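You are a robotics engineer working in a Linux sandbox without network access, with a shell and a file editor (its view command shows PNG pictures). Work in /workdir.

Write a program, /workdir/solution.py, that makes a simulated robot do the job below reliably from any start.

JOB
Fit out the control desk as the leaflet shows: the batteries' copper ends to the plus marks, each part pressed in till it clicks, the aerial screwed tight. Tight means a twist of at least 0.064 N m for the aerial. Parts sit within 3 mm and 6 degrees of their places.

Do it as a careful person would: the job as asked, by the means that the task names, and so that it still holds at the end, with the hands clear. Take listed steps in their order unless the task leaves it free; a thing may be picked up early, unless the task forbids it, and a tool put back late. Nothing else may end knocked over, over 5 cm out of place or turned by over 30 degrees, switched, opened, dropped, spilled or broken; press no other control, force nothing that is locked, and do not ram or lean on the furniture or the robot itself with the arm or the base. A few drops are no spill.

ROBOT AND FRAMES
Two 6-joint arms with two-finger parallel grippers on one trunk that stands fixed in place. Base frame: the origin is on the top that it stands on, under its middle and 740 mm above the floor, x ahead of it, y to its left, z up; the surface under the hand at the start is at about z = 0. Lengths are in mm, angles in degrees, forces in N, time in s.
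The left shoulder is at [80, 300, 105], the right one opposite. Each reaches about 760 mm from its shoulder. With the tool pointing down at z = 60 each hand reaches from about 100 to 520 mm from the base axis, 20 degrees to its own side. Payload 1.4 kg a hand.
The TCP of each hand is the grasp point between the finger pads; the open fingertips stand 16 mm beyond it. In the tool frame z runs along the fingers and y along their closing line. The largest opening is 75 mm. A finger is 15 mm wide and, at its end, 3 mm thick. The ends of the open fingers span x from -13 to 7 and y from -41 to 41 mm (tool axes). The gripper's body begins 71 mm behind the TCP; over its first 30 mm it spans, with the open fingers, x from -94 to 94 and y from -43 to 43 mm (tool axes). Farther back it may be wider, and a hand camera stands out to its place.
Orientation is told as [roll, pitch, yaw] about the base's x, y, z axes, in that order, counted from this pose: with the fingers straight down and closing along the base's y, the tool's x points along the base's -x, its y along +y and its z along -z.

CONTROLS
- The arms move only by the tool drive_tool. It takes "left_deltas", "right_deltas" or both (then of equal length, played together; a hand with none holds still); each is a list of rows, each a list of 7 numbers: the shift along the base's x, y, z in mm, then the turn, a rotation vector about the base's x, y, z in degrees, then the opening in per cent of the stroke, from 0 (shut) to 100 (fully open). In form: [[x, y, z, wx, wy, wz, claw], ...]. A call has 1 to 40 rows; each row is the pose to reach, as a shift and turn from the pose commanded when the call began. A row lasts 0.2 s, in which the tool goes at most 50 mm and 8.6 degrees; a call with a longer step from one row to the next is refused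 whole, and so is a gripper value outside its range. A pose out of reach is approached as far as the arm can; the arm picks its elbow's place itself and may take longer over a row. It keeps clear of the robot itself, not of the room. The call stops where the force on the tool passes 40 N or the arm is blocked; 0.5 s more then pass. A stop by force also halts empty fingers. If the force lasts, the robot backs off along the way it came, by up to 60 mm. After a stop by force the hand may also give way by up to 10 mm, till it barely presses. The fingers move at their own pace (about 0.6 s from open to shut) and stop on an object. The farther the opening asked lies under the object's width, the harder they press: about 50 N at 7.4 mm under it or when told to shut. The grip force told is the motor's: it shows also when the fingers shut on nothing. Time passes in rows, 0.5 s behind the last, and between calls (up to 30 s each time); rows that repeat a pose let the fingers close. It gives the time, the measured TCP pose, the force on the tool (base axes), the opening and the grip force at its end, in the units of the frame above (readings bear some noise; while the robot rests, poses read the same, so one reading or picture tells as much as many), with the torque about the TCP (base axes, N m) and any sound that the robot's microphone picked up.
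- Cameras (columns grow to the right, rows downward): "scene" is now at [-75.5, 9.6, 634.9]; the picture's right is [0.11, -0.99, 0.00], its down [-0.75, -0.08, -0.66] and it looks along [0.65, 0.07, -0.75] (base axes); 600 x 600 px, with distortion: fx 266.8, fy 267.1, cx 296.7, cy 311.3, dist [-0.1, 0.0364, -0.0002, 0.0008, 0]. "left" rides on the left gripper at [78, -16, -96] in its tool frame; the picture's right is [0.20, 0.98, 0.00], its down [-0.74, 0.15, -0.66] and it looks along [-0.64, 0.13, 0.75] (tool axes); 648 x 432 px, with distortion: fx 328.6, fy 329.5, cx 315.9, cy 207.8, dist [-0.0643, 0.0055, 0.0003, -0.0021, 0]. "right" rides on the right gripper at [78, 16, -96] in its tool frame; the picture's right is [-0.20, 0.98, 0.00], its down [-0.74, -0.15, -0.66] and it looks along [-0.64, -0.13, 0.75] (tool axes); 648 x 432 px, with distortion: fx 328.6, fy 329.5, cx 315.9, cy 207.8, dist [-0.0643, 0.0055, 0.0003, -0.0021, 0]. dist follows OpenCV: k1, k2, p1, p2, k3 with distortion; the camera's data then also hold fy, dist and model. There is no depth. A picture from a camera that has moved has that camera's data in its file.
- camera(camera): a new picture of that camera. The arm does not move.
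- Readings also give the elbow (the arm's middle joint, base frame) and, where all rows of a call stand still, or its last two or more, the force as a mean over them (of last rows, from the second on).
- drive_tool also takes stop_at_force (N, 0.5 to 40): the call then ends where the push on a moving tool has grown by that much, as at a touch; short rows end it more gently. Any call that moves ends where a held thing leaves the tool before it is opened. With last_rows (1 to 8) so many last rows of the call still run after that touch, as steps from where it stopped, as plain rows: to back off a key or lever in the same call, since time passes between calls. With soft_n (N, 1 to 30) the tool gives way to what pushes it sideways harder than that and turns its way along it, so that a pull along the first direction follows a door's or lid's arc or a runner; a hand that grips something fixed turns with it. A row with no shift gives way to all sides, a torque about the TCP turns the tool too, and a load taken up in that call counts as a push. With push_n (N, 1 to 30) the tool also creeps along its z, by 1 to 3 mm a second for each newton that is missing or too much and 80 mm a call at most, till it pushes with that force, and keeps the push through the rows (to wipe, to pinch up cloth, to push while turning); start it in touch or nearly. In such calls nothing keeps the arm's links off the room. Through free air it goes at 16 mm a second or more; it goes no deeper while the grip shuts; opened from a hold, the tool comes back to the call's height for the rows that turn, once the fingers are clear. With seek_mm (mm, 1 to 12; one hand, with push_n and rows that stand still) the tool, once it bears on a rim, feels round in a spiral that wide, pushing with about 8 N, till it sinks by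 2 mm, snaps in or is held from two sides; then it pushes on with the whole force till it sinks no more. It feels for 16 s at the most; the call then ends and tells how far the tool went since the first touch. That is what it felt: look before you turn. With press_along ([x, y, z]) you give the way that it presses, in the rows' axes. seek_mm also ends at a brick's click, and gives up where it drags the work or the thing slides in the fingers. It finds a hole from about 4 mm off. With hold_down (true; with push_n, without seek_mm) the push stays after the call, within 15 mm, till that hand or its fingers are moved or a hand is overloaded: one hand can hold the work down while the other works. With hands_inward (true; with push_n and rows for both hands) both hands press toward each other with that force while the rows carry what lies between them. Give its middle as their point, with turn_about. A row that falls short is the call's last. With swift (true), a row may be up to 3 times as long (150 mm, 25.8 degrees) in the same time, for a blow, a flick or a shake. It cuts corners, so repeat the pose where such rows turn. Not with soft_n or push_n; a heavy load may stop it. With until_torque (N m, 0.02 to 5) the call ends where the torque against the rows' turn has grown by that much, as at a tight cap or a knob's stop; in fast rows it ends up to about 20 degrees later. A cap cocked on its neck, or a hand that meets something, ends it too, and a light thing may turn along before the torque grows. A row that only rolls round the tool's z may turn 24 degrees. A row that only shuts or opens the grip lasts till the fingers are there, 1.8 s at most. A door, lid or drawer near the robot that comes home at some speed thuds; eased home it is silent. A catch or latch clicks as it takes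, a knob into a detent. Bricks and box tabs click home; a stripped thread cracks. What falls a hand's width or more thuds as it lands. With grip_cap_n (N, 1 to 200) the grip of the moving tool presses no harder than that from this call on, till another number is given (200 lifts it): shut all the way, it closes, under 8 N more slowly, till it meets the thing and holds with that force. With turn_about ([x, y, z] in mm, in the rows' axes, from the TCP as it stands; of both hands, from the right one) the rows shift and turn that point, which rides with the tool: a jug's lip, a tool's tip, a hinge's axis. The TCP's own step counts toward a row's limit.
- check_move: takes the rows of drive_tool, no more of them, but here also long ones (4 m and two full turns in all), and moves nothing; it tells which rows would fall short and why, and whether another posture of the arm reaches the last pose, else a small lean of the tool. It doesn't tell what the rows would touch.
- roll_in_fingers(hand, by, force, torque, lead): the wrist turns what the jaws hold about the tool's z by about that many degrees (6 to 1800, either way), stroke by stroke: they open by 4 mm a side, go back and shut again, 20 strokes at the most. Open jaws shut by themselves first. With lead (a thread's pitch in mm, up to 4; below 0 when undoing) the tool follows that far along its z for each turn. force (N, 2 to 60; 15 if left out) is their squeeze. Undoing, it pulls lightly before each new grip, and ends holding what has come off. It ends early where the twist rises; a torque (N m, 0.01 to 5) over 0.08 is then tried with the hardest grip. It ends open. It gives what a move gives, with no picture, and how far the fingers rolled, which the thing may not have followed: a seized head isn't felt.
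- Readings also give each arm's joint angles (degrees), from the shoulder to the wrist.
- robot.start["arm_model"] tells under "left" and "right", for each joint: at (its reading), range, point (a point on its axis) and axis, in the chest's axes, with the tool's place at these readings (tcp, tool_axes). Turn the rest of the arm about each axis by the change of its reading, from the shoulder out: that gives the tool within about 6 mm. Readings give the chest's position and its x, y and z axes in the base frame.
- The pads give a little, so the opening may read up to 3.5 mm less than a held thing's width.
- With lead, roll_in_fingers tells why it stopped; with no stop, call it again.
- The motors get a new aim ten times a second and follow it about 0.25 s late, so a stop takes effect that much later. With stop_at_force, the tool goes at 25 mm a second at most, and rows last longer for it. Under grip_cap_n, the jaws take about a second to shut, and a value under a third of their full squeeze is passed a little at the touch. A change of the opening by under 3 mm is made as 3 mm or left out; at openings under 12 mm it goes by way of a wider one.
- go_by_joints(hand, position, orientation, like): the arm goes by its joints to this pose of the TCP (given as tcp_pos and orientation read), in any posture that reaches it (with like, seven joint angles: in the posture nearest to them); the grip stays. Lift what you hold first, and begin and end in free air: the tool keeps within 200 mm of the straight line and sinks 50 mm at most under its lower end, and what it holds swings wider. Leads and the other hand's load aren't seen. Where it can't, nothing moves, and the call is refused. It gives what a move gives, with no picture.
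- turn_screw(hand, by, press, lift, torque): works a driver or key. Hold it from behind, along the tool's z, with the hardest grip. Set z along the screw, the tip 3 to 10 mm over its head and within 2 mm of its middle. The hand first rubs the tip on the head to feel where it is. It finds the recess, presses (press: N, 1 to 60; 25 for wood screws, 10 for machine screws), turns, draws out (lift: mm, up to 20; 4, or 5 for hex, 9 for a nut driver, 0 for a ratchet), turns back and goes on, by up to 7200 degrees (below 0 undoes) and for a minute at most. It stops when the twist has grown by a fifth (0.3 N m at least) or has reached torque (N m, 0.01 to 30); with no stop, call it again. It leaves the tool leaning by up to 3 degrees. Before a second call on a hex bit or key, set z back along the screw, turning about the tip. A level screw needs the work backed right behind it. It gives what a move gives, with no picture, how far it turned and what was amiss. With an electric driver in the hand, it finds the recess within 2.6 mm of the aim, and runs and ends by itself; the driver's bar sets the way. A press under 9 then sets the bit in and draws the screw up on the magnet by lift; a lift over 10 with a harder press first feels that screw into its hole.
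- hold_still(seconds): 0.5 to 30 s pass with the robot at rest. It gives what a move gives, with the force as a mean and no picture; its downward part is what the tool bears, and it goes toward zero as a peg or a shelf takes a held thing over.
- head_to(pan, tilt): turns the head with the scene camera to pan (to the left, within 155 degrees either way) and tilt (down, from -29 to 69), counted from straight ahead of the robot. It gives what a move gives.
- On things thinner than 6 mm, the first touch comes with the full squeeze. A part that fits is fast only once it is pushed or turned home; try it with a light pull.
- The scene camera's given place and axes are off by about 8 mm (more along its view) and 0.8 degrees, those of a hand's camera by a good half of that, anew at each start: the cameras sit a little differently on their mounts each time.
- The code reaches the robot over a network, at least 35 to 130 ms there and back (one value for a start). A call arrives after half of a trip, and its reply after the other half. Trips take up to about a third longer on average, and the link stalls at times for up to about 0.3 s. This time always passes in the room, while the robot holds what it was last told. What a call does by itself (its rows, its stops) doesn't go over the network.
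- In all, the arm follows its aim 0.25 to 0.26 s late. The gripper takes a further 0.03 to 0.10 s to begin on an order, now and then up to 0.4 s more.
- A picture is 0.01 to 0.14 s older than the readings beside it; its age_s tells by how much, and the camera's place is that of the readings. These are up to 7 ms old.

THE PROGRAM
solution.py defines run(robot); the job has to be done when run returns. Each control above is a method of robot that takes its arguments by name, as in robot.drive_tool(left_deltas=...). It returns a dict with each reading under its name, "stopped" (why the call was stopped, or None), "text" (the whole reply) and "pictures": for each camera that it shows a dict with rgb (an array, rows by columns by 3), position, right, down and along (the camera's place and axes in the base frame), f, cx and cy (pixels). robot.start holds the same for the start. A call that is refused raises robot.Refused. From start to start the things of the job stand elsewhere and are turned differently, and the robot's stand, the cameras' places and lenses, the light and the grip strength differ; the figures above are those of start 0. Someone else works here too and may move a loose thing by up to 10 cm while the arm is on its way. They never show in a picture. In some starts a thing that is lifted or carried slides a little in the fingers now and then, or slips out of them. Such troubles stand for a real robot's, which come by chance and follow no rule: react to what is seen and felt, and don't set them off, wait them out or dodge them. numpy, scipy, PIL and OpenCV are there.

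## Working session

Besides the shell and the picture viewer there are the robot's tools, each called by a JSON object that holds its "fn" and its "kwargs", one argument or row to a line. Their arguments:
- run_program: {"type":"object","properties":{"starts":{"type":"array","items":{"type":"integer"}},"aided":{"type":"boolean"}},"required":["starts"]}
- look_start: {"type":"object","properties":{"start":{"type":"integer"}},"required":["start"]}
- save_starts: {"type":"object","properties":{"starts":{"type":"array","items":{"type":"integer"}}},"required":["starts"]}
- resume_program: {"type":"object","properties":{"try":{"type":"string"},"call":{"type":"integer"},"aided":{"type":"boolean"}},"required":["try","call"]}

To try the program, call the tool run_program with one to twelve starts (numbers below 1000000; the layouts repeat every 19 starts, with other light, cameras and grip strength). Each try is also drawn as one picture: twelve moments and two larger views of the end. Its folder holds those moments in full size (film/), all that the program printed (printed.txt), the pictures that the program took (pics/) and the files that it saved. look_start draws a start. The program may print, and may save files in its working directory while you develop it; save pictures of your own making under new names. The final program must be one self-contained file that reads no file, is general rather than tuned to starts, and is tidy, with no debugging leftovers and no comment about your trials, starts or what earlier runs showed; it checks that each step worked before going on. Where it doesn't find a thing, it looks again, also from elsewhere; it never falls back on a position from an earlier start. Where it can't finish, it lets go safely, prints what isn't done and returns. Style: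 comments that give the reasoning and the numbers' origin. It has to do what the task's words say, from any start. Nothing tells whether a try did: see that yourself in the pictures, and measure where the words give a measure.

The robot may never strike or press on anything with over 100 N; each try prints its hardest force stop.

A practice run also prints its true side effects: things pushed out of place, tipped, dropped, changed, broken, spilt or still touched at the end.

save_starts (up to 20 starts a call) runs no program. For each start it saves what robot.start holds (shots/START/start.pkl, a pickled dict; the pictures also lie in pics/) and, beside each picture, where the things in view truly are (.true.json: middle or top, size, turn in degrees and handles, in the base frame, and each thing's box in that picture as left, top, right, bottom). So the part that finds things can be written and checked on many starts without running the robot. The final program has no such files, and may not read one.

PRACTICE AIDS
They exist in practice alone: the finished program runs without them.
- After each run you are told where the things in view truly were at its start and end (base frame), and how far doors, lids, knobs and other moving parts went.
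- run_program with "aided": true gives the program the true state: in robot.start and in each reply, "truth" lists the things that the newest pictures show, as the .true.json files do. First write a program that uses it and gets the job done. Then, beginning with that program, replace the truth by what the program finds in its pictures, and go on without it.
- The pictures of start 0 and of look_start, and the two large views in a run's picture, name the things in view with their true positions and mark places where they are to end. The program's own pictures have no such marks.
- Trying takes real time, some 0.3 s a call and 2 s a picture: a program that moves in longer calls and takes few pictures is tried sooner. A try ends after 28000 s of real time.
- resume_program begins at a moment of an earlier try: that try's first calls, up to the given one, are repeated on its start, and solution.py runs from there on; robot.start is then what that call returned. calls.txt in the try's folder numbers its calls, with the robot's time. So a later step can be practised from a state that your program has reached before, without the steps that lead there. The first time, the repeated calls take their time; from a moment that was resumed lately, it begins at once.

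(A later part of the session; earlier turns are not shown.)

```bash
cd /workdir; cat src/78_fitting.py
```

```text
# ---------------------------------------------------------------------------
# Bringing a part into its socket and pressing it home
# ---------------------------------------------------------------------------

CAPTURE = 1.3  # mm; the sockets' play and the parts' chamfers take up this much
TOUCH = 5.0  # N; enough to slide a part in, too little to tilt it in the fingers on a rim
PRESS_STEPS = (12, 20, 27, 34, 41, 48, 55, 62)  # N as commanded; friction and the links' give take about a third
PRESS_LIMIT = 33.0  # N as read; push fits need up to 30, and a call stops at 40


def in_socket(seat, seen):
    """Whether a part that is seen this far from its seat (shift and turn) is in the socket."""
    return norm(seen[:2]) < 2.5 and seen[2] < seat.depth - 3 and norm(seen[3:]) < 6


class Misjudgement:
    """By how much the pictures may misplace the held part against its socket, as weights on a grid of errors.

    The error is largest along the line of sight. Each touch on the rim, whose height is known, narrows it down.
    """

    def __init__(self, sight):
        self.errors = np.stack(grid(*[np.arange(-6, 6.1, 0.4)] * 3), 1)
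        along = self.errors @ sight
        self.weights = np.exp(-0.5 * ((along / 2) ** 2 + (norm(self.errors) ** 2 - along**2) / 0.8**2))

    def entered(self, seen, depth):
        """The chance that the part is in its socket, given where it is seen to have come to rest."""
        true = seen - self.errors
        aside, height = norm(true[:, :2]), true[:, 2]
        inside = 0.5 * np.exp(-0.5 * (aside / 0.6) ** 2) * ramp(height, depth - 1.5, depth - 3) / depth
        on_rim = 0.04 * np.exp(-0.5 * ((height - depth) / 0.6) ** 2) * ramp(aside, 0.5 * CAPTURE, 1.3 * CAPTURE)
        inside, on_rim = self.weights @ inside, self.weights * (on_rim + 3e-4)
        self.weights = on_rim / on_rim.sum()  # if the search goes on, it was the rim
        return inside / (inside + on_rim.sum())

    def likeliest(self):
        """Where the part should seem to be for the best chance of going in."""
        likely = self.errors[np.argsort(-self.weights)[:400]], np.sort(self.weights)[::-1][:400]
        near = np.exp(-0.5 * (norm(likely[0][:, None, :2] - likely[0][:, :2]) / (0.7 * CAPTURE)) ** 2) * likely[1]
        best = near[near.sum(1).argmax()]
        return best @ likely[0] / best.sum()


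class Fitter(Handler):
    def see_desk(self, arm, view, last=None):
        """The desk's pose as this picture has it. last: as it was seen from nearly the same place."""
        bench = self.bench
        bare = view.blocked.copy()
        if arm.load is not None:
            view.cover(arm.load.kind.shape.solids, arm.tool @ arm.in_hand, 4)
        if last is None:
            seen = fit(bench.outline, bench.desk, [view], [4, 4, 3, 1, 1, 2], (9, 6, 3, 2))
        else:
            seen = fit(bench.outline, last, [view], [1.5, 1.5, 1.5, 0.5, 0.5, 0.5], (5, 3, 2))
        if seen.share < 0.7:
            searched = search_desk(bench.outline, view, bench.desk, 18, 7.5)
            seen = searched if searched.count > 1.25 * seen.count else seen
        view.blocked = bare
        log("   desk", gap(bench.desk, seen.pose), seen.share, seen.count)  #DEV
        if seen.share < np.interp(seen.count, [12, 13, 30], [1.1, 0.8, 0.5]):  # a close view shows few of its edges
            bench.desk_in_doubt = True
            raise Setback("the desk isn't where it was")
        mm, degrees = apart(bench.desk, level(seen.pose, DESK_TOP))
        if seen.share > 0.7 and seen.count > 40 and (mm > 6 or degrees > 2):  # more than the calibration errs by
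            bench.calibration.move_desk(seen.pose)
        return seen.pose

    def sight(self, arm, last=None):
        """Measures the held part and the desk in one picture, so that the arm's own errors drop out."""
        view = arm.look()
        desk = self.see_desk(arm, view, last)
        self.check_load(arm, view, [(DESK_BODY, desk)])
        keep("lineup", view=view, kind=arm.load.kind.name, pose=arm.load.pose, desk=desk, width=arm.width, tool=arm.tool)  #DEV
        return desk

    def bring_over(self, arm, seat, local):
        """Carries the part to above its socket. Gives the desk as seen from there, and what that view leaves in doubt."""
        self.reach(arm, shift(z=[max(LIFT, seat.depth + 24), 0]) @ self.bench.desk @ local @ inverse(arm.in_hand))
        desk = self.sight(arm)
        return desk, Misjudgement(unit((desk @ local - arm.tool @ arm.mount)[:3, 3]))

    def touch(self, arm, seat, local, desk, aside):
        """Sets the part down on its socket, aiming this far aside, and leaves a light push on it.

        Gives that push, the desk as it is then seen, and how far from its seat the part is seen.
        """
        aim = shift(*(aside + seat.depth * UP))
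        log("   aim", aside)  #DEV
        for _ in range(3):  # a part that has swung in the fingers changes the hand's pose, and needs another look
            self.make_sure_of_room(arm, local)
            arm.ease(shift(z=9) @ aim @ desk @ local @ inverse(arm.in_hand), 2)
            desk = self.sight(arm, desk)
            if (np.array(apart(shift(z=9) @ aim @ desk @ local, arm.load.pose)) < (4.5, 5)).all():
                break
        self.make_sure_of_room(arm, local)
        arm.ease(shift(z=1) @ aim @ desk @ local @ inverse(arm.in_hand), 3)
        arm.lower(seat.depth + 7)
        push = Push(arm)
        push.to(TOUCH)
        desk = self.sight(arm, desk)
        log("   touch", gap(desk @ local, arm.load.pose), "of", seat.depth, "z", arm.tool[2, 3])  #DEV
        return push, desk, gap(desk @ local, arm.load.pose)[:3]

    def lift_off(self, arm, seat, push, seen):
        push.to(0.0)
        if not arm.rise(max(seat.depth + 6 - seen[2], 6), 4.0):
            raise Setback(f"the {seat.kind.name} sticks in its socket")

    def make_sure_of_room(self, arm, local):
        if not self.has_room(arm, self.bench.desk @ local):
            raise Setback(f"the {arm.load.kind.name} can't be fitted as it lies in the fingers")

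    def press(self, arm, push, steps=PRESS_STEPS):
        """Pushes harder step by step until the part clicks."""
        try:
            for force in steps:
                if arm.clicked or arm.force[2] > PRESS_LIMIT:
                    break
                push.to(force)
        except Stopped:
            push.force = 0.0  # the robot has taken its command back
        finally:
            push.release()

    def press_in(self, arm, seat, local):
        """Sets the part on its socket again and again till it is in, and presses when that is likely."""
        desk, error = self.bring_over(arm, seat, local)
        for count in range(7):
            push, desk, seen = self.touch(arm, seat, local, desk, error.likeliest())
            chance = error.entered(seen, seat.depth)
            log("   chance", chance)  #DEV
            if chance > (0.2 if count < 2 else 0.001) or arm.clicked:
                with suppress(OutOfReach):  # on the rim, a hard push would swing it in the fingers
                    self.press(arm, push, PRESS_STEPS if chance > 0.2 else PRESS_STEPS[:2])
                if arm.clicked:
                    return
                desk = self.sight(arm, desk)
                seen = gap(desk @ local, arm.load.pose)
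                log("   pressed", seen)  #DEV
                if in_socket(seat, seen):
                    return
            self.lift_off(arm, seat, push, seen)
        raise Setback(f"the {seat.kind.name} doesn't go into its socket")

    def fit_in(self, arm, seat, feel):
        """Brings the held part into its socket by the method feel, lets it go and looks at it."""
        bench, thing = self.bench, arm.load
        pose = self.best_pose(arm, (bench.desk @ seat.local)[None], LEEWAY)
        if pose is None:
            raise Setback(f"the {seat.kind.name} can't be fitted as it lies in the fingers")
        tool = pose @ inverse(arm.in_hand)
        arm.sounds.clear()
        with self.trying(arm, tool):
            try:
                feel(arm, seat, inverse(bench.desk) @ pose)
            except Setback:
                away = apart(arm.tool, tool)[0]
                if arm.width < 2:
                    bench.mark(seat, away < 60)  # it may have dropped in; the next step looks at that
                    raise
                if away > 25 or not arm.clicked and arm.rise(LIFT):  # a part that is fast has to be let go there
                    raise
        bench.mark(seat, True)
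        bench.things.remove(thing)
        seat.home = arm.clicked and seat.kind is not AERIAL
        self.let_go(arm)
        self.inspect(arm, seat)

    def inspect(self, arm, seat):
        """Checks, with the hand clear, that the part is on its seat. Gives the desk as seen, and how much too high the part sits."""
        view = arm.look()
        desk = self.see_desk(arm, view)
        view.blockers = [(DESK_BODY, desk)]
        found = max((fit(seat.kind.shape, shift(z=high) @ desk @ seat.local, [view], [0.7, 0.7, 4, 2, 2, 2], (8, 5, 3, 2))
                     for high in ([0] if seat.home else [0, seat.depth / 2])), key=lambda each: each.share)
        log("   seated", gap(desk @ seat.local, found.pose), found.share, colour_match(view, seat.kind, found.pose))  #DEV
        keep("seated", view=view, kind=seat.kind.name, pose=found.pose, desk=desk, width=arm.width, tool=arm.tool)  #DEV
        if found.share + colour_match(view, seat.kind, found.pose) < 0.55:  # a part that is there gives 1 or more
            self.bench.empty(seat)
            raise Setback(f"the {seat.kind.name} isn't in its seat")
        return desk, gap(desk @ seat.local, found.pose)[2]

    def press_again(self, seat):
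        """Grips a part that is in its socket but hasn't clicked, and presses it once more.

        It isn't pulled out, as the desk would come along.
        """
        bench, name = self.bench, seat.kind.name
        costs, tools = fit_costs(bench, self.arms, seat, seat)
        side, hold = np.unravel_index(costs.argmin(), costs.shape)
        if costs.min() == np.inf:
            bench.failures.clear()
            raise Setback(f"neither hand can get at the {name}")
        arm = self.arms[side]
        plan = Plan(costs.min(), Thing(seat.kind), arm, hold, tools[side, hold])
        log("PRESS", name, arm.hand, hold, costs.min())  #DEV
        with self.trying(arm, plan.tool):
            self.reach(arm, way_in(plan.tool, plan.back)[[3, 0]], plan.width + 2 * SLACK)
            desk, high = self.inspect(arm, seat)
            arm.sounds.clear()
            self.take_hold(plan, shift(z=np.clip(high, 0, seat.depth)) @ desk @ inverse(bench.desk) @ plan.tool)
            try:
                arm.play([arm.read])  # the part has drawn the hand to its middle
                self.press(arm, Push(arm))
            finally:
                seat.home = arm.clicked
                self.let_go(arm)
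            seat.presses += 1
            if self.inspect(arm, seat)[1] < 1.5 and not seat.home and seat.presses >= 4:
                print(f"No click was heard from the {name}, but it sits as deep as it should.")
                seat.home = True
            if not seat.home:
                raise Setback(f"the {name} doesn't click")
```

```bash
cd /workdir; cat src/75_handling.py src/65_planning.py
```

```text
# ---------------------------------------------------------------------------
# Taking a part and setting it down
# ---------------------------------------------------------------------------

LEEWAY = 2.7  # mm and degrees by which a plan's margins may shrink while it is carried out


class Handler(Surveyor):
    @contextmanager
    def trying(self, arm, tool):
        """What goes wrong at this tool pose counts against it in later plans."""
        try:
            yield
        except Setback as setback:
            self.bench.failures.append((arm.hand, tool, np.inf if isinstance(setback, OutOfReach) else 25.0))
            raise

    def reach(self, arm, tools, opening=None):
        """Goes through free air to the first of these poses, if the others can be reached from there."""
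        q = self.bench.calibration.joints(arm.hand, tools)
        if joint_room(q).min() < 0:
            raise OutOfReach("a pose is out of reach")
        self.park(self.other(arm))
        if opening is not None and abs(opening - arm.width) > 5:
            # The robot judges a move by the fingers' present opening, so near its body that is set beforehand.
            if own_clearance(arm.hand, q, arm.spheres(opening)).min() < 15:
                self.travel(arm, PARKED[arm.hand], opening)
        route = self.route(arm, q[0], opening or 0.0)
        if not arm.can_pass(route, tools[1:]):
            raise OutOfReach("the arm can't get that close to itself")
        self.carry(arm, route, opening)

    def hover(self, plan):
        """Looks at the thing from just short of the grasp, and gives the grasp as it then is."""
        bench, arm, thing, tool = self.bench, plan.arm, plan.thing, plan.tool
        kind = thing.kind
        for _ in range(3):
            self.reach(arm, way_in(tool, plan.back)[[3, 0, 4]], plan.width + 2 * SLACK)
            view = arm.look()
            bench.absorb(view)
            keep("hover", view=view, kind=kind.name, pose=thing.pose, width=arm.width, tool=arm.tool)  #DEV
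            if thing not in bench.things or thing.view is not view:
                bench.doubt(thing)
                raise Setback(f"the {kind.name} isn't as it was last seen")
            tools = thing.pose @ kind.twins @ inverse(plan.in_hand)
            changes = np.array([apart(tool, each) for each in tools])
            costs = tool_costs(bench, arm, thing, tools, plan.in_hand, plan.width, LEEWAY) + 0.1 * changes[:, 1]
            log("   hover", kind.name, thing.place, "moved", changes[costs.argmin()], "cost", costs.min(), "score", thing.score, "rise", thing.rise)  #DEV
            if costs.min() > plan.cost + 40:
                raise Setback(f"there is no room to take the {kind.name} that way")
            tool = tools[costs.argmin()]
            if (changes[costs.argmin()] < (15, 20)).all():
                break
        return tool

    def close_in(self, arm, tool, back):
        """Goes from a hover to the grasp."""
        arm.straight(tool @ shift(*back))
        arm.straight(tool @ shift(*0.55 * back))
        with suppress(OutOfReach):  # falling short by a millimetre or two does no harm
            arm.ease(tool, 3)
        if apart(arm.tool, tool)[0] > 4.5:
            arm.straight(tool @ shift(*back))
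            raise Setback("the fingers don't get to their place")

    def take_hold(self, plan, tool):
        arm = plan.arm
        self.close_in(arm, tool, plan.back)
        arm.grip(0)
        if abs(arm.width - plan.width + 1.5) > 4:  # the pads give by up to 3.5 mm
            self.leave(arm, max(arm.width, plan.width), plan.back)
            raise Setback(f"the fingers missed the {plan.thing.kind.name}")
        # The pads centre the part and square it, so only a miss along them or about their closing line lasts.
        miss = gap(plan.in_hand, inverse(arm.tool) @ tool @ plan.in_hand)
        arm.load, arm.in_hand = plan.thing, nudged(plan.in_hand, miss * [1, 0, 1, 0, 1, 0])
        arm.earlier, arm.taken_at = [], arm.tool

    def take(self, plan):
        arm, thing = plan.arm, plan.thing
        with self.trying(arm, plan.tool):
            tool = self.hover(plan)
            self.bench.doubt(thing)  # till it is seen in the fingers
            self.take_hold(plan, shift(z=thing.rise) @ tool)
            if not arm.rise(LIFT):
                self.feel_load(arm)
                self.let_go(arm)
                raise Setback(f"the {thing.kind.name} sticks fast")
            self.check_load(arm, arm.look())

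    def check_load(self, arm, view, blockers=()):
        """Finds how the part lies in the fingers, as it may have slid or swung."""
        self.feel_load(arm)
        kind, in_tool = arm.load.kind, copy.copy(view)
        in_tool.pose, in_tool.blockers = arm.mount, [(solids, inverse(arm.tool) @ pose) for solids, pose in blockers]
        in_hand, score, moved = find_in_hand(in_tool, kind, arm.in_hand, arm.earlier)
        log("   load", gap(arm.in_hand, in_hand), "support", score, "w", arm.width, "moved" * moved)  #DEV
        keep("load", view=view, kind=kind.name, pose=arm.tool @ in_hand, width=arm.width, tool=arm.tool)  #DEV
        if score < 0.05:
            raise Setback(f"the {kind.name} isn't seen in the fingers")
        arm.in_hand, arm.load.pose = in_hand, arm.tool @ in_hand
        arm.earlier = [in_tool] if moved else [*arm.earlier, in_tool]

    def withdraw(self, arm):
        """Takes a low hand straight up out of whatever it was doing."""
        with suppress(Setback):
            if arm.tool[2, 3] - self.bench.ground().height(arm.tool[:3, 3]) < DESK_HEIGHT + 40:
                arm.rise(LIFT)

    def leave(self, arm, width, back):
        """Opens just enough for a part of this width, and backs off."""
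        tool = arm.tool
        arm.play([arm.read])  # a command beyond what the hand touches would make it leap once it is free
        arm.grip(width + 2 * SLACK)
        arm.straight(tool @ shift(*back), 9.0)

    def let_go(self, arm):
        thing, arm.load = arm.load, None
        thing.pose = arm.tool @ arm.in_hand
        self.leave(arm, arm.width + 1.5, back_off(thing.kind, arm.in_hand))

    def has_room(self, arm, pose):
        """Whether the hand can bring the part, as it lies in the fingers, to this pose."""
        return tool_costs(self.bench, arm, arm.load, (pose @ inverse(arm.in_hand))[None], arm.in_hand, arm.width, LEEWAY)[0] < np.inf

    def best_pose(self, arm, poses, leeway, swings=(0,)):
        """Of these poses and their twins, the one to which the hand can best bring the part; None if there is none.

        swings: by how much the part may come to lean there, about the fingers' closing line.
        """
        poses = (poses[:, None] @ arm.load.kind.twins).reshape(-1, 4, 4)
        for swing in swings if len(poses) else ():
            tools = poses @ inverse(slide(0, 0, swing) @ arm.in_hand)
            costs = tool_costs(self.bench, arm, arm.load, tools, arm.in_hand, arm.width, leeway)
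            if costs.min() < np.inf:
                return tools[costs.argmin()] @ arm.in_hand
        return None

    def set_down(self, arm, planned=None):
        """Puts the held part on the ground: as planned if that can be done, else where there is room, or back where it lay."""
        thing = arm.load
        # Even the standing aerial rights itself from twice such a lean.
        pose = None if planned is None else self.best_pose(arm, planned[None], LEEWAY / 2, either_way(0, 3.5, 7))
        as_planned = planned is None or pose is not None
        # A part that has swung in the fingers may have to be put down as it hangs, and settle by itself.
        hanging = TOOL_DOWN @ arm.in_hand
        hanging[:3, 3] -= apply(hanging, [thing.kind.middle])[0]
        hanging[2, 3] += 6 - apply(hanging, thing.kind.shape.corners)[:, 2].min()
        for rest in [*thing.kind.steady, hanging]:
            if pose is None:
                pose = self.best_pose(arm, free_placements(self.bench, thing, rest, 6), LEEWAY / 2, either_way(0, 7))
        if pose is None:
            pose = arm.taken_at @ arm.in_hand
        tool = pose @ inverse(arm.in_hand)
        with self.trying(arm, tool):
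            self.reach(arm, shift(z=[LIFT, 0]) @ tool)
            with suppress(Setback):  # a part that can't be made out in the fingers has to be put down all the more
                self.check_load(arm, arm.look())
            self.feel_load(arm)
            if self.has_room(arm, pose):
                tool = pose @ inverse(arm.in_hand)
            arm.straight(shift(z=8 + max(self.bench.ground().lift(thing.kind, tool @ arm.in_hand), 0)) @ tool, 8.0)
            arm.lower(24)
            log("   down", gap(pose, arm.tool @ arm.in_hand), "as planned" * as_planned)  #DEV
            self.let_go(arm)
        thing.pose, thing.range = settled(thing.kind, thing.pose, self.bench.ground()), np.inf
        self.bench.absorb(arm.look())
        if not as_planned:
            raise Setback(f"the {thing.kind.name} couldn't be set down as planned")


# ---------------------------------------------------------------------------
# Planning: routes through joint space, grasps, and where to set a part down to take it anew
# ---------------------------------------------------------------------------

PARKED = {hand: np.array([25.0 * side, -20.0, 65.0, 75.0, 0.0, 0.0]) for hand, side in SIDE.items()}
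ROUTE_MARGIN = 25.0  # the arm trails its command and cuts corners
HOVER = 45.0  # from this far back along the fingers the camera has the part in full view
LIFT = 35.0
SLACK = 4.0  # each finger passes a part by this much
REGRASP = 60.0  # what setting a part down and taking it again costs, in the units of tool_costs


def other_hand(hand):
    return "right" if hand == "left" else "left"


def room_at(arm, q, spheres, boxes):
    """The clearance of the arm at each of a stack of read joint angles."""
    own = carried(arm.calibration.tool(arm.hand, q), spheres)
    return np.minimum(clearance(np.concatenate([own, link_spheres(arm.hand, q)], -2), boxes), own_clearance(arm.hand, q, spheres) + 5)


def find_route(arm, goal, boxes, opening=0.0):
    """The cheapest way to the goal, straight or by way of lifted postures."""
    hand, spheres, ends = arm.hand, arm.spheres(opening), np.array([arm.q, goal])
    nodes = [*ends]
    for q in ends:
        tool = forward(hand, q)
        inward = unit((BASE[hand] - tool[:3, 3]) * [1, 1, 0])
        nodes += [solve(hand, shift(*(up * UP + back * inward)) @ tool) for up, back in ((35, 0), (80, 10), (130, 60), (60, -60))]
        nodes.append(np.r_[np.clip(q[0], -50, 50), PARKED[hand][1:5], q[5]])
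    nodes = np.array([np.clip(q, JOINT_MIN + 2, JOINT_MAX - 2) for q in nodes if np.isfinite(q).all()])
    end_room, end_places = room_at(arm, ends, spheres, boxes), forward(hand, ends)[:, :3, 3]

    def leg_cost(a, b):
        rows = len(joints_between(hand, a, b))
        q = np.linspace(a, b, 2 * rows + 1)[1:]
        # Near its two ends the route can't have more room than they have.
        away = norm(forward(hand, q)[:, None, :3, 3] - end_places)
        wanted = np.minimum(ROUTE_MARGIN, (end_room + 0.4 * away).min(1))
        room = room_at(arm, q, spheres, boxes)
        if room.min() < min(end_room.min(), 3) - 3:
            return np.inf
        needed = np.minimum(wanted - 2, 0.4 * wanted)
        return rows + 1 + 0.4 * np.maximum(wanted - room, 0).sum() + 20 * np.maximum(needed - room, 0).sum()

    cost, before, waiting = np.r_[0.0, np.full(len(nodes) - 1, np.inf)], {}, set(range(len(nodes)))
    while 1 in waiting:
        here = min(waiting, key=lambda k: cost[k])
        if cost[here] == np.inf:
            raise Setback(f"no clear way for the {hand} arm")
        waiting.remove(here)
        for there in sorted(waiting):
            if 1 in waiting and cost[here] + 2 < min(cost[there], cost[1]):
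                through = cost[here] + leg_cost(nodes[here], nodes[there])
                if through < cost[there]:
                    cost[there], before[there] = through, here
    route = [1]
    while before[route[0]]:
        route.insert(0, before[route[0]])
    return nodes[route]


def back_off(kind, in_hand):
    """The shift, in the tool's frame, that takes the open fingers clear of a part that lies so between them.

    They go back along themselves. From the top of the aerial the wrist can't rise that far, so they leave it sideways.
    """
    skin = apply(in_hand, kind.skin)
    depth = TIP - np.where(abs(skin[..., 0]) < 12, skin[..., 2], TIP).min(-1)[..., None]
    return np.where(depth > 50, (-28.0, 0.0, -15.0), -np.maximum(depth + 14, HOVER) * UP)


def way_in(tools, back):
    """The poses that the hand passes between a grasp and the hover before it, and the one to which it lifts the part."""
    steps = shift(*np.moveaxis(back[..., None] * [0, 0.27, 0.58, 1], -2, 0))
    return np.concatenate([tools[..., None, :, :] @ steps, shift(z=[LIFT]) @ tools[..., None, :, :]], -3)


def tool_costs(bench, arm, thing, tools, in_hand, widths, leeway=0.0):
    """What speaks against taking or leaving the thing at each of a stack of tool poses; inf where it can't be done.

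    Once a move is under way, a leeway (mm and degrees) keeps small changes from undoing its plan.
    """
    hand, shape, leeway = arm.hand, tools.shape[:-2], leeway + bench.leeway
    tools, widths = tools.reshape(-1, 4, 4), np.broadcast_to(widths, shape).ravel()
    backs = np.broadcast_to(back_off(thing.kind, in_hand), shape + (3,)).reshape(-1, 3)
    lean = angle_between(tools[:, :3, 2], -UP)
    costs = np.where(lean < 62 + 2 * leeway, 0.15 * lean, np.inf)
    for _, failed, extra in [failure for failure in bench.failures if failure[0] == hand]:
        costs[(norm(tools[:, :3, 3] - failed[:3, 3]) < 12) & (norm(tools[:, :3, :3] - failed[:3, :3]).max(-1) < 0.1)] += extra
    chosen = np.flatnonzero(costs < np.inf)
    stops = way_in(tools[chosen], backs[chosen])
    q = arm.calibration.joints(hand, stops)
    spare = joint_room(q).min(1)
    costs[chosen] += np.where(spare > 3 - leeway, np.maximum(15 - spare, 0), np.inf)
    costs[chosen] += 0.01 * abs(np.nan_to_num(q[:, 0, 5])) + 0.05 * np.maximum(norm(tools[chosen, :3, 3] - BASE[hand]) - 380, 0)
    groups = (bench.floor(), placed(bench.desk, DESK_BULK),
              bench.clutter(thing) + arm_boxes(other_hand(hand), PARKED[other_hand(hand)]))
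    for width in np.unique(widths):
        live, own = (widths[chosen] == width) & (costs[chosen] < np.inf), hand_spheres(hand, width + 2 * SLACK)
        spheres = np.concatenate([carried(stops[live], own), link_spheres(hand, q[live])], -2)
        for boxes, plenty, passed in zip(groups, (4, 6, 12), (1, 5, 5)):  # leaving never brings the ground nearer
            room = clearance(spheres[:, :passed], boxes, plenty).min(1)
            costs[chosen[live]] += np.where(room > 0.7 - leeway, 40 * (1 - room / plenty) ** 2, np.inf)
        live &= costs[chosen] < np.inf
        room = own_clearance(hand, q[live][:, [0, 3, 4]], own).min(1)  # near its own body the robot has the last word
        costs[chosen[live]] += np.where(room > -2 - leeway - bench.leeway, 2 * np.maximum(16 - room, 0), np.inf)
    return costs.reshape(shape)


def hold_costs(bench, arms, thing, poses, holds=None):
    """For the thing at each of the poses, each hand and each hold: the least cost over its twins, and that tool pose."""
    kind = thing.kind
    tools = poses[:, None, None] @ kind.twins[None, None] @ kind.holds[None, :, None]
    costs = np.full((len(poses), len(arms), *tools.shape[1:3]), np.inf)
    for side, arm in enumerate(arms):
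        for_arm = slice(None) if holds is None else holds[side]
        if len(kind.holds[for_arm]):
            costs[:, side][:, for_arm] = tool_costs(bench, arm, thing, tools[:, for_arm], inverse(kind.holds[for_arm, None]),
                                                    kind.widths[for_arm, None])
    costs += (bench.mishaps + 10 * (np.arange(len(kind.holds)) >= kind.fitting))[:, None]  # the spare holds are less firm
    return costs.min(-1), np.take_along_axis(tools[:, None], costs.argmin(-1)[..., None, None, None], 3)[:, :, :, 0]


def free_placements(bench, thing, rest, count):
    """Poses for the thing on level ground with room round it, at some spread places."""
    kind = thing.kind
    x, y = grid(np.arange(-230, 131, 15.0), np.arange(-285, 286, 15.0))
    spots = apply(bench.board, np.c_[x, y, np.zeros(len(x))])
    spots[:, 2] = Ground((bench.board, BOARD_HALF)).height(spots)
    size = norm(apply(rest, kind.shape.corners)[:, :2]).max() + 4
    probes = np.c_[spots[:, :2], np.full(len(x), BOARD_TOP + 2), np.full(len(x), size)][:, None]
    room = clearance(probes, placed(bench.desk, DESK_BULK) + bench.clutter(thing), 70)
    even = (abs((abs(np.c_[x, y]) - BOARD_HALF).max(1)) > size + 10) & (clearance(probes, placed(bench.board, PEGS)) > 8)
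    cramped = np.maximum(220 - norm(spots[:, None] - [*BASE.values(), (0, 0, 0)]).min(1), 0)  # by the robot's own body
    merit = np.where(even & (room > 12), room - 0.15 * norm(spots - (290, 0, 0)) - 0.6 * cramped, -np.inf)
    chosen = []
    while len(chosen) < count and merit.max() > -np.inf:
        chosen.append(spots[merit.argmax()])
        merit[norm(spots - chosen[-1]) < 100] = -np.inf
    alike = np.sum((rest @ kind.twins @ inverse(rest))[:, 2, 2] > 0.9999)  # turns about the vertical that change nothing
    return np.array([shift(*spot) @ rot_z(yaw) @ rest for spot in chosen for yaw in np.arange(0, 360 / alike, 30)]).reshape(-1, 4, 4)


def turning_room(bench, arm, seat, in_hand):
    """The aerial's poses along the longest clockwise turn, in steps of 8 degrees, that the hand can make with it."""
    poses = seat.local @ rot_z(np.arange(360, -361, -8.0))
    q = arm.calibration.joints(arm.hand, bench.desk @ poses @ inverse(in_hand))
    clear = joint_room(q) > 6
    if clear.any():
        idle = other_hand(arm.hand)
        boxes = bench.obstacles(seat) + arm_boxes(idle, PARKED[idle])
        clear[clear] = room_at(arm, q[clear], hand_spheres(arm.hand, 24), boxes) > 12
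    runs = np.cumsum(~clear)
    return poses[clear & (runs == np.bincount(runs, clear).argmax())]


def fit_costs(bench, arms, thing, seat):
    """For each hand and hold, what speaks against fitting the thing so, and the tool's pose."""
    kind = thing.kind
    costs, tools = (each[0] for each in hold_costs(bench, arms, thing, (bench.desk @ seat.local)[None]))
    # From low down the camera can't tell where the socket is.
    costs += 3 * np.maximum(angle_between((kind.holds @ nominal_mount("left"))[:, :3, 3] + seat.local[2, 3] * UP, UP) - 60, 0)
    costs[:, kind.fitting:] = np.inf
    return costs, tools


class Plan:
    """How to take a thing, and where to put it: on the ground, or in its seat if stopover is None."""

    def __init__(self, cost, thing, arm, hold, tool, stopover=None):
        self.cost, self.thing, self.arm, self.hold, self.tool, self.stopover = cost, thing, arm, hold, tool, stopover
        self.in_hand, self.width = inverse(thing.kind.holds[hold]), thing.kind.widths[hold]
        self.back = back_off(thing.kind, self.in_hand)


def plan_move(bench, arms, thing, seat, stops):
    """The first move of the cheapest chain of grasps that ends with the thing in its seat, setting it down at most stops times."""
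    take, tools = (each[0] for each in hold_costs(bench, arms, thing, thing.pose[None]))
    fit_in = fit_costs(bench, arms, thing, seat)[0]
    onward, choice = fit_in, np.full(fit_in.shape, -1)
    if stops and take.min() < np.inf:
        stopovers = np.concatenate([free_placements(bench, thing, rest, 2 + stops * 2) for rest in thing.kind.steady[:stops]])
        # With one stop only the holds that are good at one end or the other matter.
        useful = (take < take.min() + 30) | (fit_in < fit_in.min() + 20) if stops == 1 else None
        there = hold_costs(bench, arms, thing, stopovers, useful)[0]
        for _ in range(2 * stops - 1 if len(stopovers) else 0):
            via = there + REGRASP + (there + onward).min((1, 2))[:, None, None]
            onward, choice = np.minimum(fit_in, via.min(0)), np.where(fit_in <= via.min(0), -1, via.argmin(0))
    total = take + onward
    best = np.unravel_index(total.argmin(), total.shape)
    return Plan(total[best], thing, arms[best[0]], best[1], tools[best], stopovers[choice[best]] if choice[best] >= 0 else None)


def best_plan(bench, arms, seat):
    """The simplest good plan for any loose part that suits the seat."""
    plans = []
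    for stops, good_enough in enumerate((85, 200, np.inf)):
        for thing in bench.loose(seat.kind):
            plans.append(plan_move(bench, arms, thing, seat, stops))
            if stops and plans[-1].cost < good_enough:
                break
        best = min(plans, key=lambda plan: plan.cost, default=None)
        if best is not None and best.cost < good_enough:
            return best
    return None
```

```bash
cd /workdir; cat src/47_parts.py src/50_space.py src/80_job.py
```

```text
# ---------------------------------------------------------------------------
# The parts. Each has its own frame, with z up as it sits on the desk. Outlines were
# fitted to hand-camera pictures from several sides; they are true to about 0.2 mm.
# ---------------------------------------------------------------------------

STILL = np.eye(4)
PAD_X = -1.0  # the middle of the pads near the tips


def grasp(point, yaw, tilt, reach):
    """The tool's pose on a part, closing on point; the tips end reach beyond it."""
    return shift(*point) @ rot_z(yaw) @ rot_y(tilt) @ TOOL_DOWN @ shift(-PAD_X, 0, reach - TIP)


def grasps(points, yaws, tilts, reaches, width):
    return [(grasp(*choice), width) for choice in itertools.product(points, yaws, tilts, reaches)]


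def endwise(length):
    """The grasps that take a lying part by its top and its foot."""
    return [(shift(z=length / 2) @ rot_x(90) @ tool, width) for tool, width in grasps([(0, 0, 0)], (0, 180), (0,), (4.0,), length)]


def spread_out(points, spacing):
    """Some of the points, such that none of the others is farther than spacing from one."""
    chosen, distance = [], norm(points - points.mean(0)) + spacing
    while distance.max() > spacing:
        chosen.append(points[distance.argmax()])
        distance = np.minimum(distance, norm(points - chosen[-1])) if len(chosen) > 1 else norm(points - chosen[0])
    return np.array(chosen)


class Kind:
    """What is known of one kind of part.

    solids: the first has the colour that is looked for first. bulk: its boxes, for keeping clear.
    rests: the ways it can lie on level ground, the usual ones first. steady: which of them to set it down in.
    twins: turns that leave it the same for gripping and fitting.
    holds: (tool pose, width) of the grasps with which it can be fitted. spare: those that only serve to move it.
    held: which edges to go by when it is in the fingers, as for a Shape.
    lip: the height of a foot that isn't part of its outline.
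    """

    def __init__(self, name, solids, bulk, rests, twins, holds, spare=(), creases=False, held=None, lip=0.0, steady=(0, 1)):
        self.name, self.bulk, self.twins, self.lip = name, bulk, np.array(twins), lip
        self.shape, self.held, self.colour = Shape(solids, creases), Shape(solids, **{"creases": creases, **(held or {})}), solids[0].colour
        self.mark = np.concatenate([solid.corners for solid in solids if solid.colour == self.colour])
        self.middle = middle_of(self.shape.corners)
        self.centre = np.average([middle_of(solid.corners) for solid in solids], 0, [solid.volume for solid in solids])  # of mass
        self.rests = [rest @ shift(*-self.middle) for rest in rests]
        self.rests = [shift(z=lip - apply(rest, self.shape.corners)[:, 2].min()) @ rest for rest in self.rests]
        self.steady = [rest for order, rest in enumerate(self.rests) if order in steady]
        self.holds, self.widths = (np.array(column) for column in zip(*holds, *spare))
        self.fitting = len(holds)
        self.rims = np.concatenate([solid.samples[::2, 0] for solid in solids])
        self.skin = spread_out(np.concatenate([solid.samples[:, 0] for solid in solids]), 7.0)
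        self.spheres = np.c_[self.skin, np.ones(len(self.skin))]
        self.fill = [(solid.colour, spread_out(0.7 * solid.samples[:, 0] + 0.3 * solid.corners.mean(0), 5.0))
                     for solid in solids]


def lying(solid):
    return Solid(apply(rot_y(90), solid.corners), solid.colour)


ALL_ROUND = rot_z(np.arange(0, 360, 15))
SQUARE = (0, 90, 180, 270)


def either_way(*angles):
    return sorted({sign * angle for angle in angles for sign in (1, -1)}, key=abs)


BATTERY = Kind(
    "battery",
    [lying(lathed([(7.9, 6.8), (23.2, 6.8), (23.7, 6.3)], "copper")), lying(lathed([(-25, 6.3), (-24.5, 6.8), (7.9, 6.8)], "dark"))],
    [drum(rot_y(90), 7, (-25, 25))], [STILL], rot_x([0, 8, -8, 16, -16]),
    grasps([(0, 0, 0)], (0, 180), either_way(0, 12, 24), (4.0,), 14.0),
    spare=grasps([(0, 0, 0)], (90, 270), either_way(0, 20, 40), (3.0,), 50.0)
    + grasps([(-18, 0, 0), (18, 0, 0)], (0, 180), either_way(0, 20, 40), (3.0,), 14.0))
COVER = Kind(
    "battery cover",
    [block((-62, 62), (-42, 42), (6.2, 9), "slate"), block((-21.7, 21.7), (-6.5, 6.5), (9, 21.8), "slate")],
    [box(STILL, (-62, 62), (-42, 42), (0, 9)), box(STILL, (-22, 22), (-6.5, 6.5), (9, 22))], [STILL], rot_z([0, 180]),
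    grasps([(0, 0, 17)], (0, 180), either_way(0, 12, 24), (4.5,), 13.0),
    spare=grasps([(0, 0, 17)], (90, 270), either_way(0, 20, 40), (4.0,), 43.4), creases=True, lip=6.2)
RADIO = Kind(
    "radio module",
    [chamfered((-21.6, 21.6), (-10.6, 10.6), (0, 34), 2.2, 0.7, "blue"), chamfered((-15, -9), (5, 15.1), (0, 33.7), 2.0, 0, "blue")],
    [box(STILL, (-21.6, 21.6), (-10.6, 10.6), (0, 34)), box(STILL, (-15, -9), (10, 15.1), (0, 34))],
    [STILL, rot_x(90), rot_y(-8.4) @ rot_x(-90), rot_y(90), rot_y(-90), rot_x(180)], [STILL],
    grasps([(0, 0, 26)], (90, 270), either_way(0, 18, 35, 45, 55), (6.0,), 43.2)
    + grasps([(0, 0, 17)], (90, 270), either_way(70, 90, 110), (5.0,), 43.2)
    + grasps([(6, 0, 26)], (0,), either_way(0, 15), (8.0,), 21.2) + grasps([(11, 0, 26)], (180,), either_way(0, 15), (8.0,), 21.2),
    creases=True, held={"lid": True})
KNOB = Kind(
    "trim knob",
    [lathed([(3, 11.8), (16.6, 11.8), (19, 10.7)], "green"), lathed([(0, 13.1), (2.4, 13.1), (4, 11.8)], "green")],
    [drum(STILL, 12, (0, 19))], [STILL, rot_x(95), rot_x(180)], ALL_ROUND,
    grasps([(0, 0, 12)], (0,), either_way(0, 15, 30, 45, 55, 90), (6.0,), 23.6), held={"lid": True})
PLUG = Kind(
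    "arming plug",
    [lathed([(17, 7.1), (30, 7.1)], "red"), lathed([(28.5, 7.1), (30.2, 8.8), (34.1, 8.8), (36, 6.7)], "red"),
     lathed([(13, 8.6), (16, 8.6), (17.5, 7.1)], "red"), lathed([(0, 3), (1, 3.9), (13, 3.9)], "gold")],
    [drum(STILL, 8.8, (13, 36)), drum(STILL, 4, (0, 13))], [STILL, rot_x(90.5), rot_x(180)], ALL_ROUND,
    grasps([(0, 0, 32)], (0,), either_way(0, 15, 30), (8.0,), 17.6)
    + grasps([(0, 0, 32)], (0,), either_way(45, 55, 70, 90, 110), (4.5,), 17.6),
    spare=grasps([(0, 0, 15)], (0,), either_way(60, 90, 120), (4.0,), 17.2) + endwise(36.0),
    held={"lid": True}, steady=(1,))  # it stays upright only in its stand
JOYSTICK = Kind(
    "joystick module",
    [lathed([(44.2, 4), (46.2, 7.9), (53.5, 7.9), (56, 5.4)], "orange"), chamfered((-15.6, 15.6), (-15.6, 15.6), (0, 24.5), 1.5, 0, "dark"),
     lathed([(24.5, 11), (28.5, 8.3), (31, 3.5)], "dark")],
    [box(STILL, (-15.6, 15.6), (-15.6, 15.6), (0, 24.5)), drum(STILL, 8, (24.5, 56))], [STILL, rot_x(90)], rot_z(SQUARE),
    grasps([(0, 0, 23)], (0,), either_way(0, 15), (4.5,), 31.2)
    + grasps([(0, 0, 17)], (0,), either_way(30, 40, 50, 60, 75, 90, 110), (7.0,), 31.2),
    spare=endwise(56.0), held={"creases": True})
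AERIAL = Kind(
    "aerial",
    [lathed([(0, 8.1), (0.9, 8.9), (14, 8.9)], "gold"), lathed([(14, 7), (30.8, 6.9), (35.8, 5)], "dark"),
     lathed([(30.8, 5.05), (88, 3.95), (92, 2.4)], "dark")],
    [drum(STILL, 9, (0, 31)), drum(STILL, 5, (31, 92))], [STILL, rot_x(93.6)], ALL_ROUND,
    grasps([(0, 0, 27)], (0,), (0,), (4.0,), 14.0),  # only from straight above can it be felt onto its stud
    spare=grasps([(0, 0, 25)], (0,), either_way(40, 45, 50, 70, 90), (4.0,), 14.0)
    + grasps([(0, 0, 44)], (0,), either_way(70, 90), (2.5,), 9.6),
    held={"span": (2, np.inf)})  # the shiny nut's foot mirrors the desk
KINDS = (BATTERY, COVER, RADIO, KNOB, PLUG, JOYSTICK, AERIAL)  # in the leaflet's order


class Seat:
    """A part's place on the desk. depth: how far above it the part meets its socket."""

    def __init__(self, kind, place, height, depth):
        self.kind, self.local, self.depth = kind, shift(*place, height), depth
        self.filled = False  # its part is in the socket
        self.home = False  # and has clicked, or is tight
        self.presses = 0  # how often it has been gripped and pressed anew


def all_seats():
    return ([Seat(BATTERY, place, -13, 10) for place in CRADLES]
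            + [Seat(COVER, BAY, -6.2, 6.2), Seat(RADIO, RADIO_POCKET, -14, 14), Seat(KNOB, TRIM_SHAFT, 2.5, 11.5),
               Seat(PLUG, KEY_HOLE, -13, 13)]
            + [Seat(JOYSTICK, place, -14, 14) for place in STICK_POCKETS] + [Seat(AERIAL, AERIAL_STUD, 3, 8)])


# ---------------------------------------------------------------------------
# Keeping clear: the arm is a set of spheres (x, y, z, radius), all else is boxes and drums
# ---------------------------------------------------------------------------

FAR = 40.0  # clearances are only told apart up to here

# One finger, with y counted from its pad: points on its skin near the tip, spheres farther up.
# It is a broad blade, flat toward the camera and flaring to a heel on the other side.
FINGER_SPHERES = np.array(
    [(x, y, z, 0.0) for z, back, thick in ((16, -4.2, 2.7), (7, -12, 4.3), (-2, -19.5, 5.9), (-12, -28, 7.6))
     for x in (FRONT, (FRONT + back) / 2, back) for y in (0, thick)]
    + [(x, r, z, r + 2) for z, back, r in ((-24, -41, 6.5), (-38, -60, 9.0), (-54, -80, 13.0))
       for x in np.linspace(FRONT - r, back + r, 3)]
    + [(-88, y, -57, 8.0) for y in (6, 21)])
BODY_SPHERES = np.array(
    [(x, y, -75, 17.0) for x in (-79, -44, -9) for y in (-30, 0, 30)]
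    + [(-44, 0, z, 33.0) for z in (-110, -145, -180)] + [(-82, 0, -98, 17.0), (20, 0, -128, 20.0)])


def carried(pose, spheres):
    centres = apply(pose, spheres[:, :3])
    return np.concatenate([centres, np.broadcast_to(spheres[:, 3:], centres.shape[:-1] + (1,))], -1)


def hand_spheres(hand, width):
    fingers = [(FINGER_SPHERES + [0, width / 2, 0, 0]) * [1, side, 1, 1] for side in (-1, 1)]
    return np.concatenate([*fingers, BODY_SPHERES, [(88, -18 * SIDE[hand], -108, 20.0), (54, -11 * SIDE[hand], -119, 16.0)]])


def link_spheres(hand, q):
    """Spheres along the forearm and the wrist."""
    _, elbow, pitch, _, _ = link_frames(hand, q)
    forearm = np.array([(x, 0, FOREARM[1], 38.0) for x in np.linspace(60, FOREARM[0], 5)])
    return np.concatenate([carried(elbow, forearm), carried(pitch, np.array([(40, 0, 20, 36.0), (65, 0, 68, 46.0)]))], -2)


def clearance(spheres, boxes, far=FAR):
    """The least distance from a set of spheres, or from each set of a stack, to any of the boxes; far at the most."""
    flat = spheres.reshape(-1, 4)
    room, low, bottom = np.full(len(flat), float(far)), np.arange(len(flat)), flat[:, 2] - flat[:, 3]
    extents = [abs(pose[:3, :3]) @ half[[0, -2, -1]] + far for pose, half in boxes]
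    for (pose, half), extent in sorted(zip(boxes, extents), key=lambda each: -each[0][0][2, 3] - each[1][2]):
        middle = pose[:3, 3]
        low = low[bottom[low] < middle[2] + extent[2]]  # the boxes come tallest first
        near = low[abs(flat[low, 1] - middle[1]) - flat[low, 3] < extent[1]]
        near = near[abs(flat[near, 0] - middle[0]) - flat[near, 3] < extent[0]]
        local = (flat[near, :3] - middle) @ pose[:3, :3]
        beyond = (abs(local) if len(half) == 3 else np.c_[norm(local[:, :2]), abs(local[:, 2])]) - half
        distance = norm(np.maximum(beyond, 0)) + np.minimum(beyond.max(1), 0) - flat[near, 3]
        room[near] = np.minimum(room[near], distance)
    return room.reshape(spheres.shape[:-1]).min(-1)


def arm_boxes(hand, q):
    """Boxes round an arm that stands still."""
    shoulder, elbow, pitch, _, tool = link_frames(hand, q)
    return [box(shoulder, (-45, 45), (-50, 50), (0, UPPER_ARM + 45)), box(elbow, (0, 280), (-45, 45), (-20, 100)),
            box(pitch, (0, 115), (-45, 45), (-45, 100)), box(tool, (-95, 110), (-65, 65), (-170, TIP))]


def rod_clearance(spheres, start, end, radius):
    way, offsets = np.subtract(end, start), spheres[..., :3] - start
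    return (norm(offsets - np.clip(offsets @ way / (way @ way), 0, 1)[..., None] * way) - spheres[..., 3]).min(-1) - radius


def own_clearance(hand, q, spheres):
    """How far the hand, as these spheres, is from where the robot would refuse to bring it nearer to itself.

    The rods (foot, pole, shoulder and upper arm) are fitted to the answers of check_move, mostly to within 6 mm.
    """
    shoulder, *_, tool = link_frames(hand, q)
    in_room, by_arm = carried(tool, spheres), carried(inverse(shoulder) @ tool, spheres)
    return np.min([rod_clearance(in_room, *BASE[hand] + [(0, -71, 38.5), (0, 71, 38.5)], 43),
                   rod_clearance(in_room, (0, 0, 31), (0, 0, 33), 54), rod_clearance(in_room, (34, 0, 0), (-235, 0, 635), 25),
                   rod_clearance(by_arm, (0, 0, -10), (0, 0, 30), 42), rod_clearance(by_arm, (0, 0, 0), (0, 0, UPPER_ARM), 29)], 0)


TABLE = box(np.eye(4), (-300, 900), (-900, 900), (-100, 0))
CAMERA_POLE = drum(np.eye(4), 45, (0, 700))
BASE_PLATES = [box(shift(*foot), (-37, 37), (-100, 100), (0, 10)) for foot in BASE.values()]
ARM_FEET = [([lathed([(0, 40), (130, 40)], "dark", sides=8)], shift(*foot)) for foot in BASE.values()]


# ---------------------------------------------------------------------------
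# The job
# ---------------------------------------------------------------------------

ATTEMPTS = 16  # as many moves as one seat may take


class Job(Screwer):
    def prepare(self):
        """Calibrates both arms and looks round. Tells whether that worked."""
        waiting = list(self.arms)
        for _ in range(3):
            try:
                while waiting:
                    self.calibrate(waiting[0])
                    del waiting[0]
                self.survey(KINDS, 14)
                self.bench.surveyed = True
                log("SURVEY", self.bench.plus, [int(self.bench.wanting(kind)) for kind in KINDS], self.bench.board[:2, 3], heading(self.bench.board[:2, 0]))  #DEV
                return True
            except (Setback, self.robot.Refused) as setback:
                print(f"Looking round: {setback}")
                with suppress(Setback, self.robot.Refused):
                    self.find_desk_again()
        return False

    def step(self, seat):
        """One move toward filling the seat, from whatever the state of things is."""
        bench = self.bench
        if bench.desk_in_doubt:
            self.find_desk_again()
        for arm in self.arms:
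            self.feel_load(arm)
            if arm.load is not None:
                self.set_down(arm)
        if seat.filled:
            return self.tighten(seat) if seat.kind is AERIAL else self.press_again(seat)
        if bench.wanting(seat.kind, SURE):
            self.survey([seat.kind], 5)
        plan = best_plan(bench, self.arms, seat)
        if plan is None:
            bench.failures.clear()
            if bench.loose(seat.kind):
                bench.leeway = min(bench.leeway + 1.5, 4.5)
            for thing in bench.loose(seat.kind):
                bench.doubt(thing)
            raise Setback(f"no {seat.kind.name} is found that can be taken")
        log("PLAN", seat.kind.name, plan.thing.place, plan.arm.hand, plan.hold, plan.cost, plan.stopover is not None)  #DEV
        try:
            self.take(plan)
            if plan.stopover is None:
                self.fit_in(plan.arm, seat, self.put_on if seat.kind is AERIAL else self.press_in)
            else:
                self.set_down(plan.arm, plan.stopover)
        except Setback as setback:
            bench.mishaps[plan.hold] += 3 if isinstance(setback, OutOfReach) else 12
            raise

    def fill(self, seat):
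        """Goes on till the seat's part is home, or till the attempts are used up."""
        self.bench.leeway, self.bench.mishaps, attempts = 0.0, np.zeros(len(seat.kind.holds)), 0
        while not seat.home and attempts < ATTEMPTS:
            attempts += 1
            try:
                self.step(seat)
            except (Setback, self.robot.Refused) as setback:
                log("SETBACK", setback)  #DEV
                print(f"{seat.kind.name}: {setback}")
                attempts -= 0.75 * isinstance(setback, OutOfReach)  # nothing has been moved for such a try
                for arm in self.arms:
                    self.withdraw(arm)
        return seat.home

    def clear_away(self):
        for arm in self.arms:
            with suppress(Setback, self.robot.Refused):
                if arm.load is not None:
                    self.set_down(arm)
            with suppress(Setback, self.robot.Refused):
                self.park(arm)


def run(robot):
    robot = Spy(robot)  #DEV
    try:
        job = Job(robot)
    except Setback as setback:
        return print(f"Nothing is fitted: {setback}.")
    if job.prepare():
        for seat in job.bench.seats:  # in the leaflet's order, so none is skipped
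            if not job.fill(seat):
                break
    job.clear_away()
    missing = [seat.kind.name for seat in job.bench.seats if not seat.home]
    print("Not fitted: " + ", ".join(missing) if missing else "The desk is fitted out.")
    print("t", robot.t, "cpu %.0f" % _time.process_time(), "pics", robot.pics)  #DEV
```

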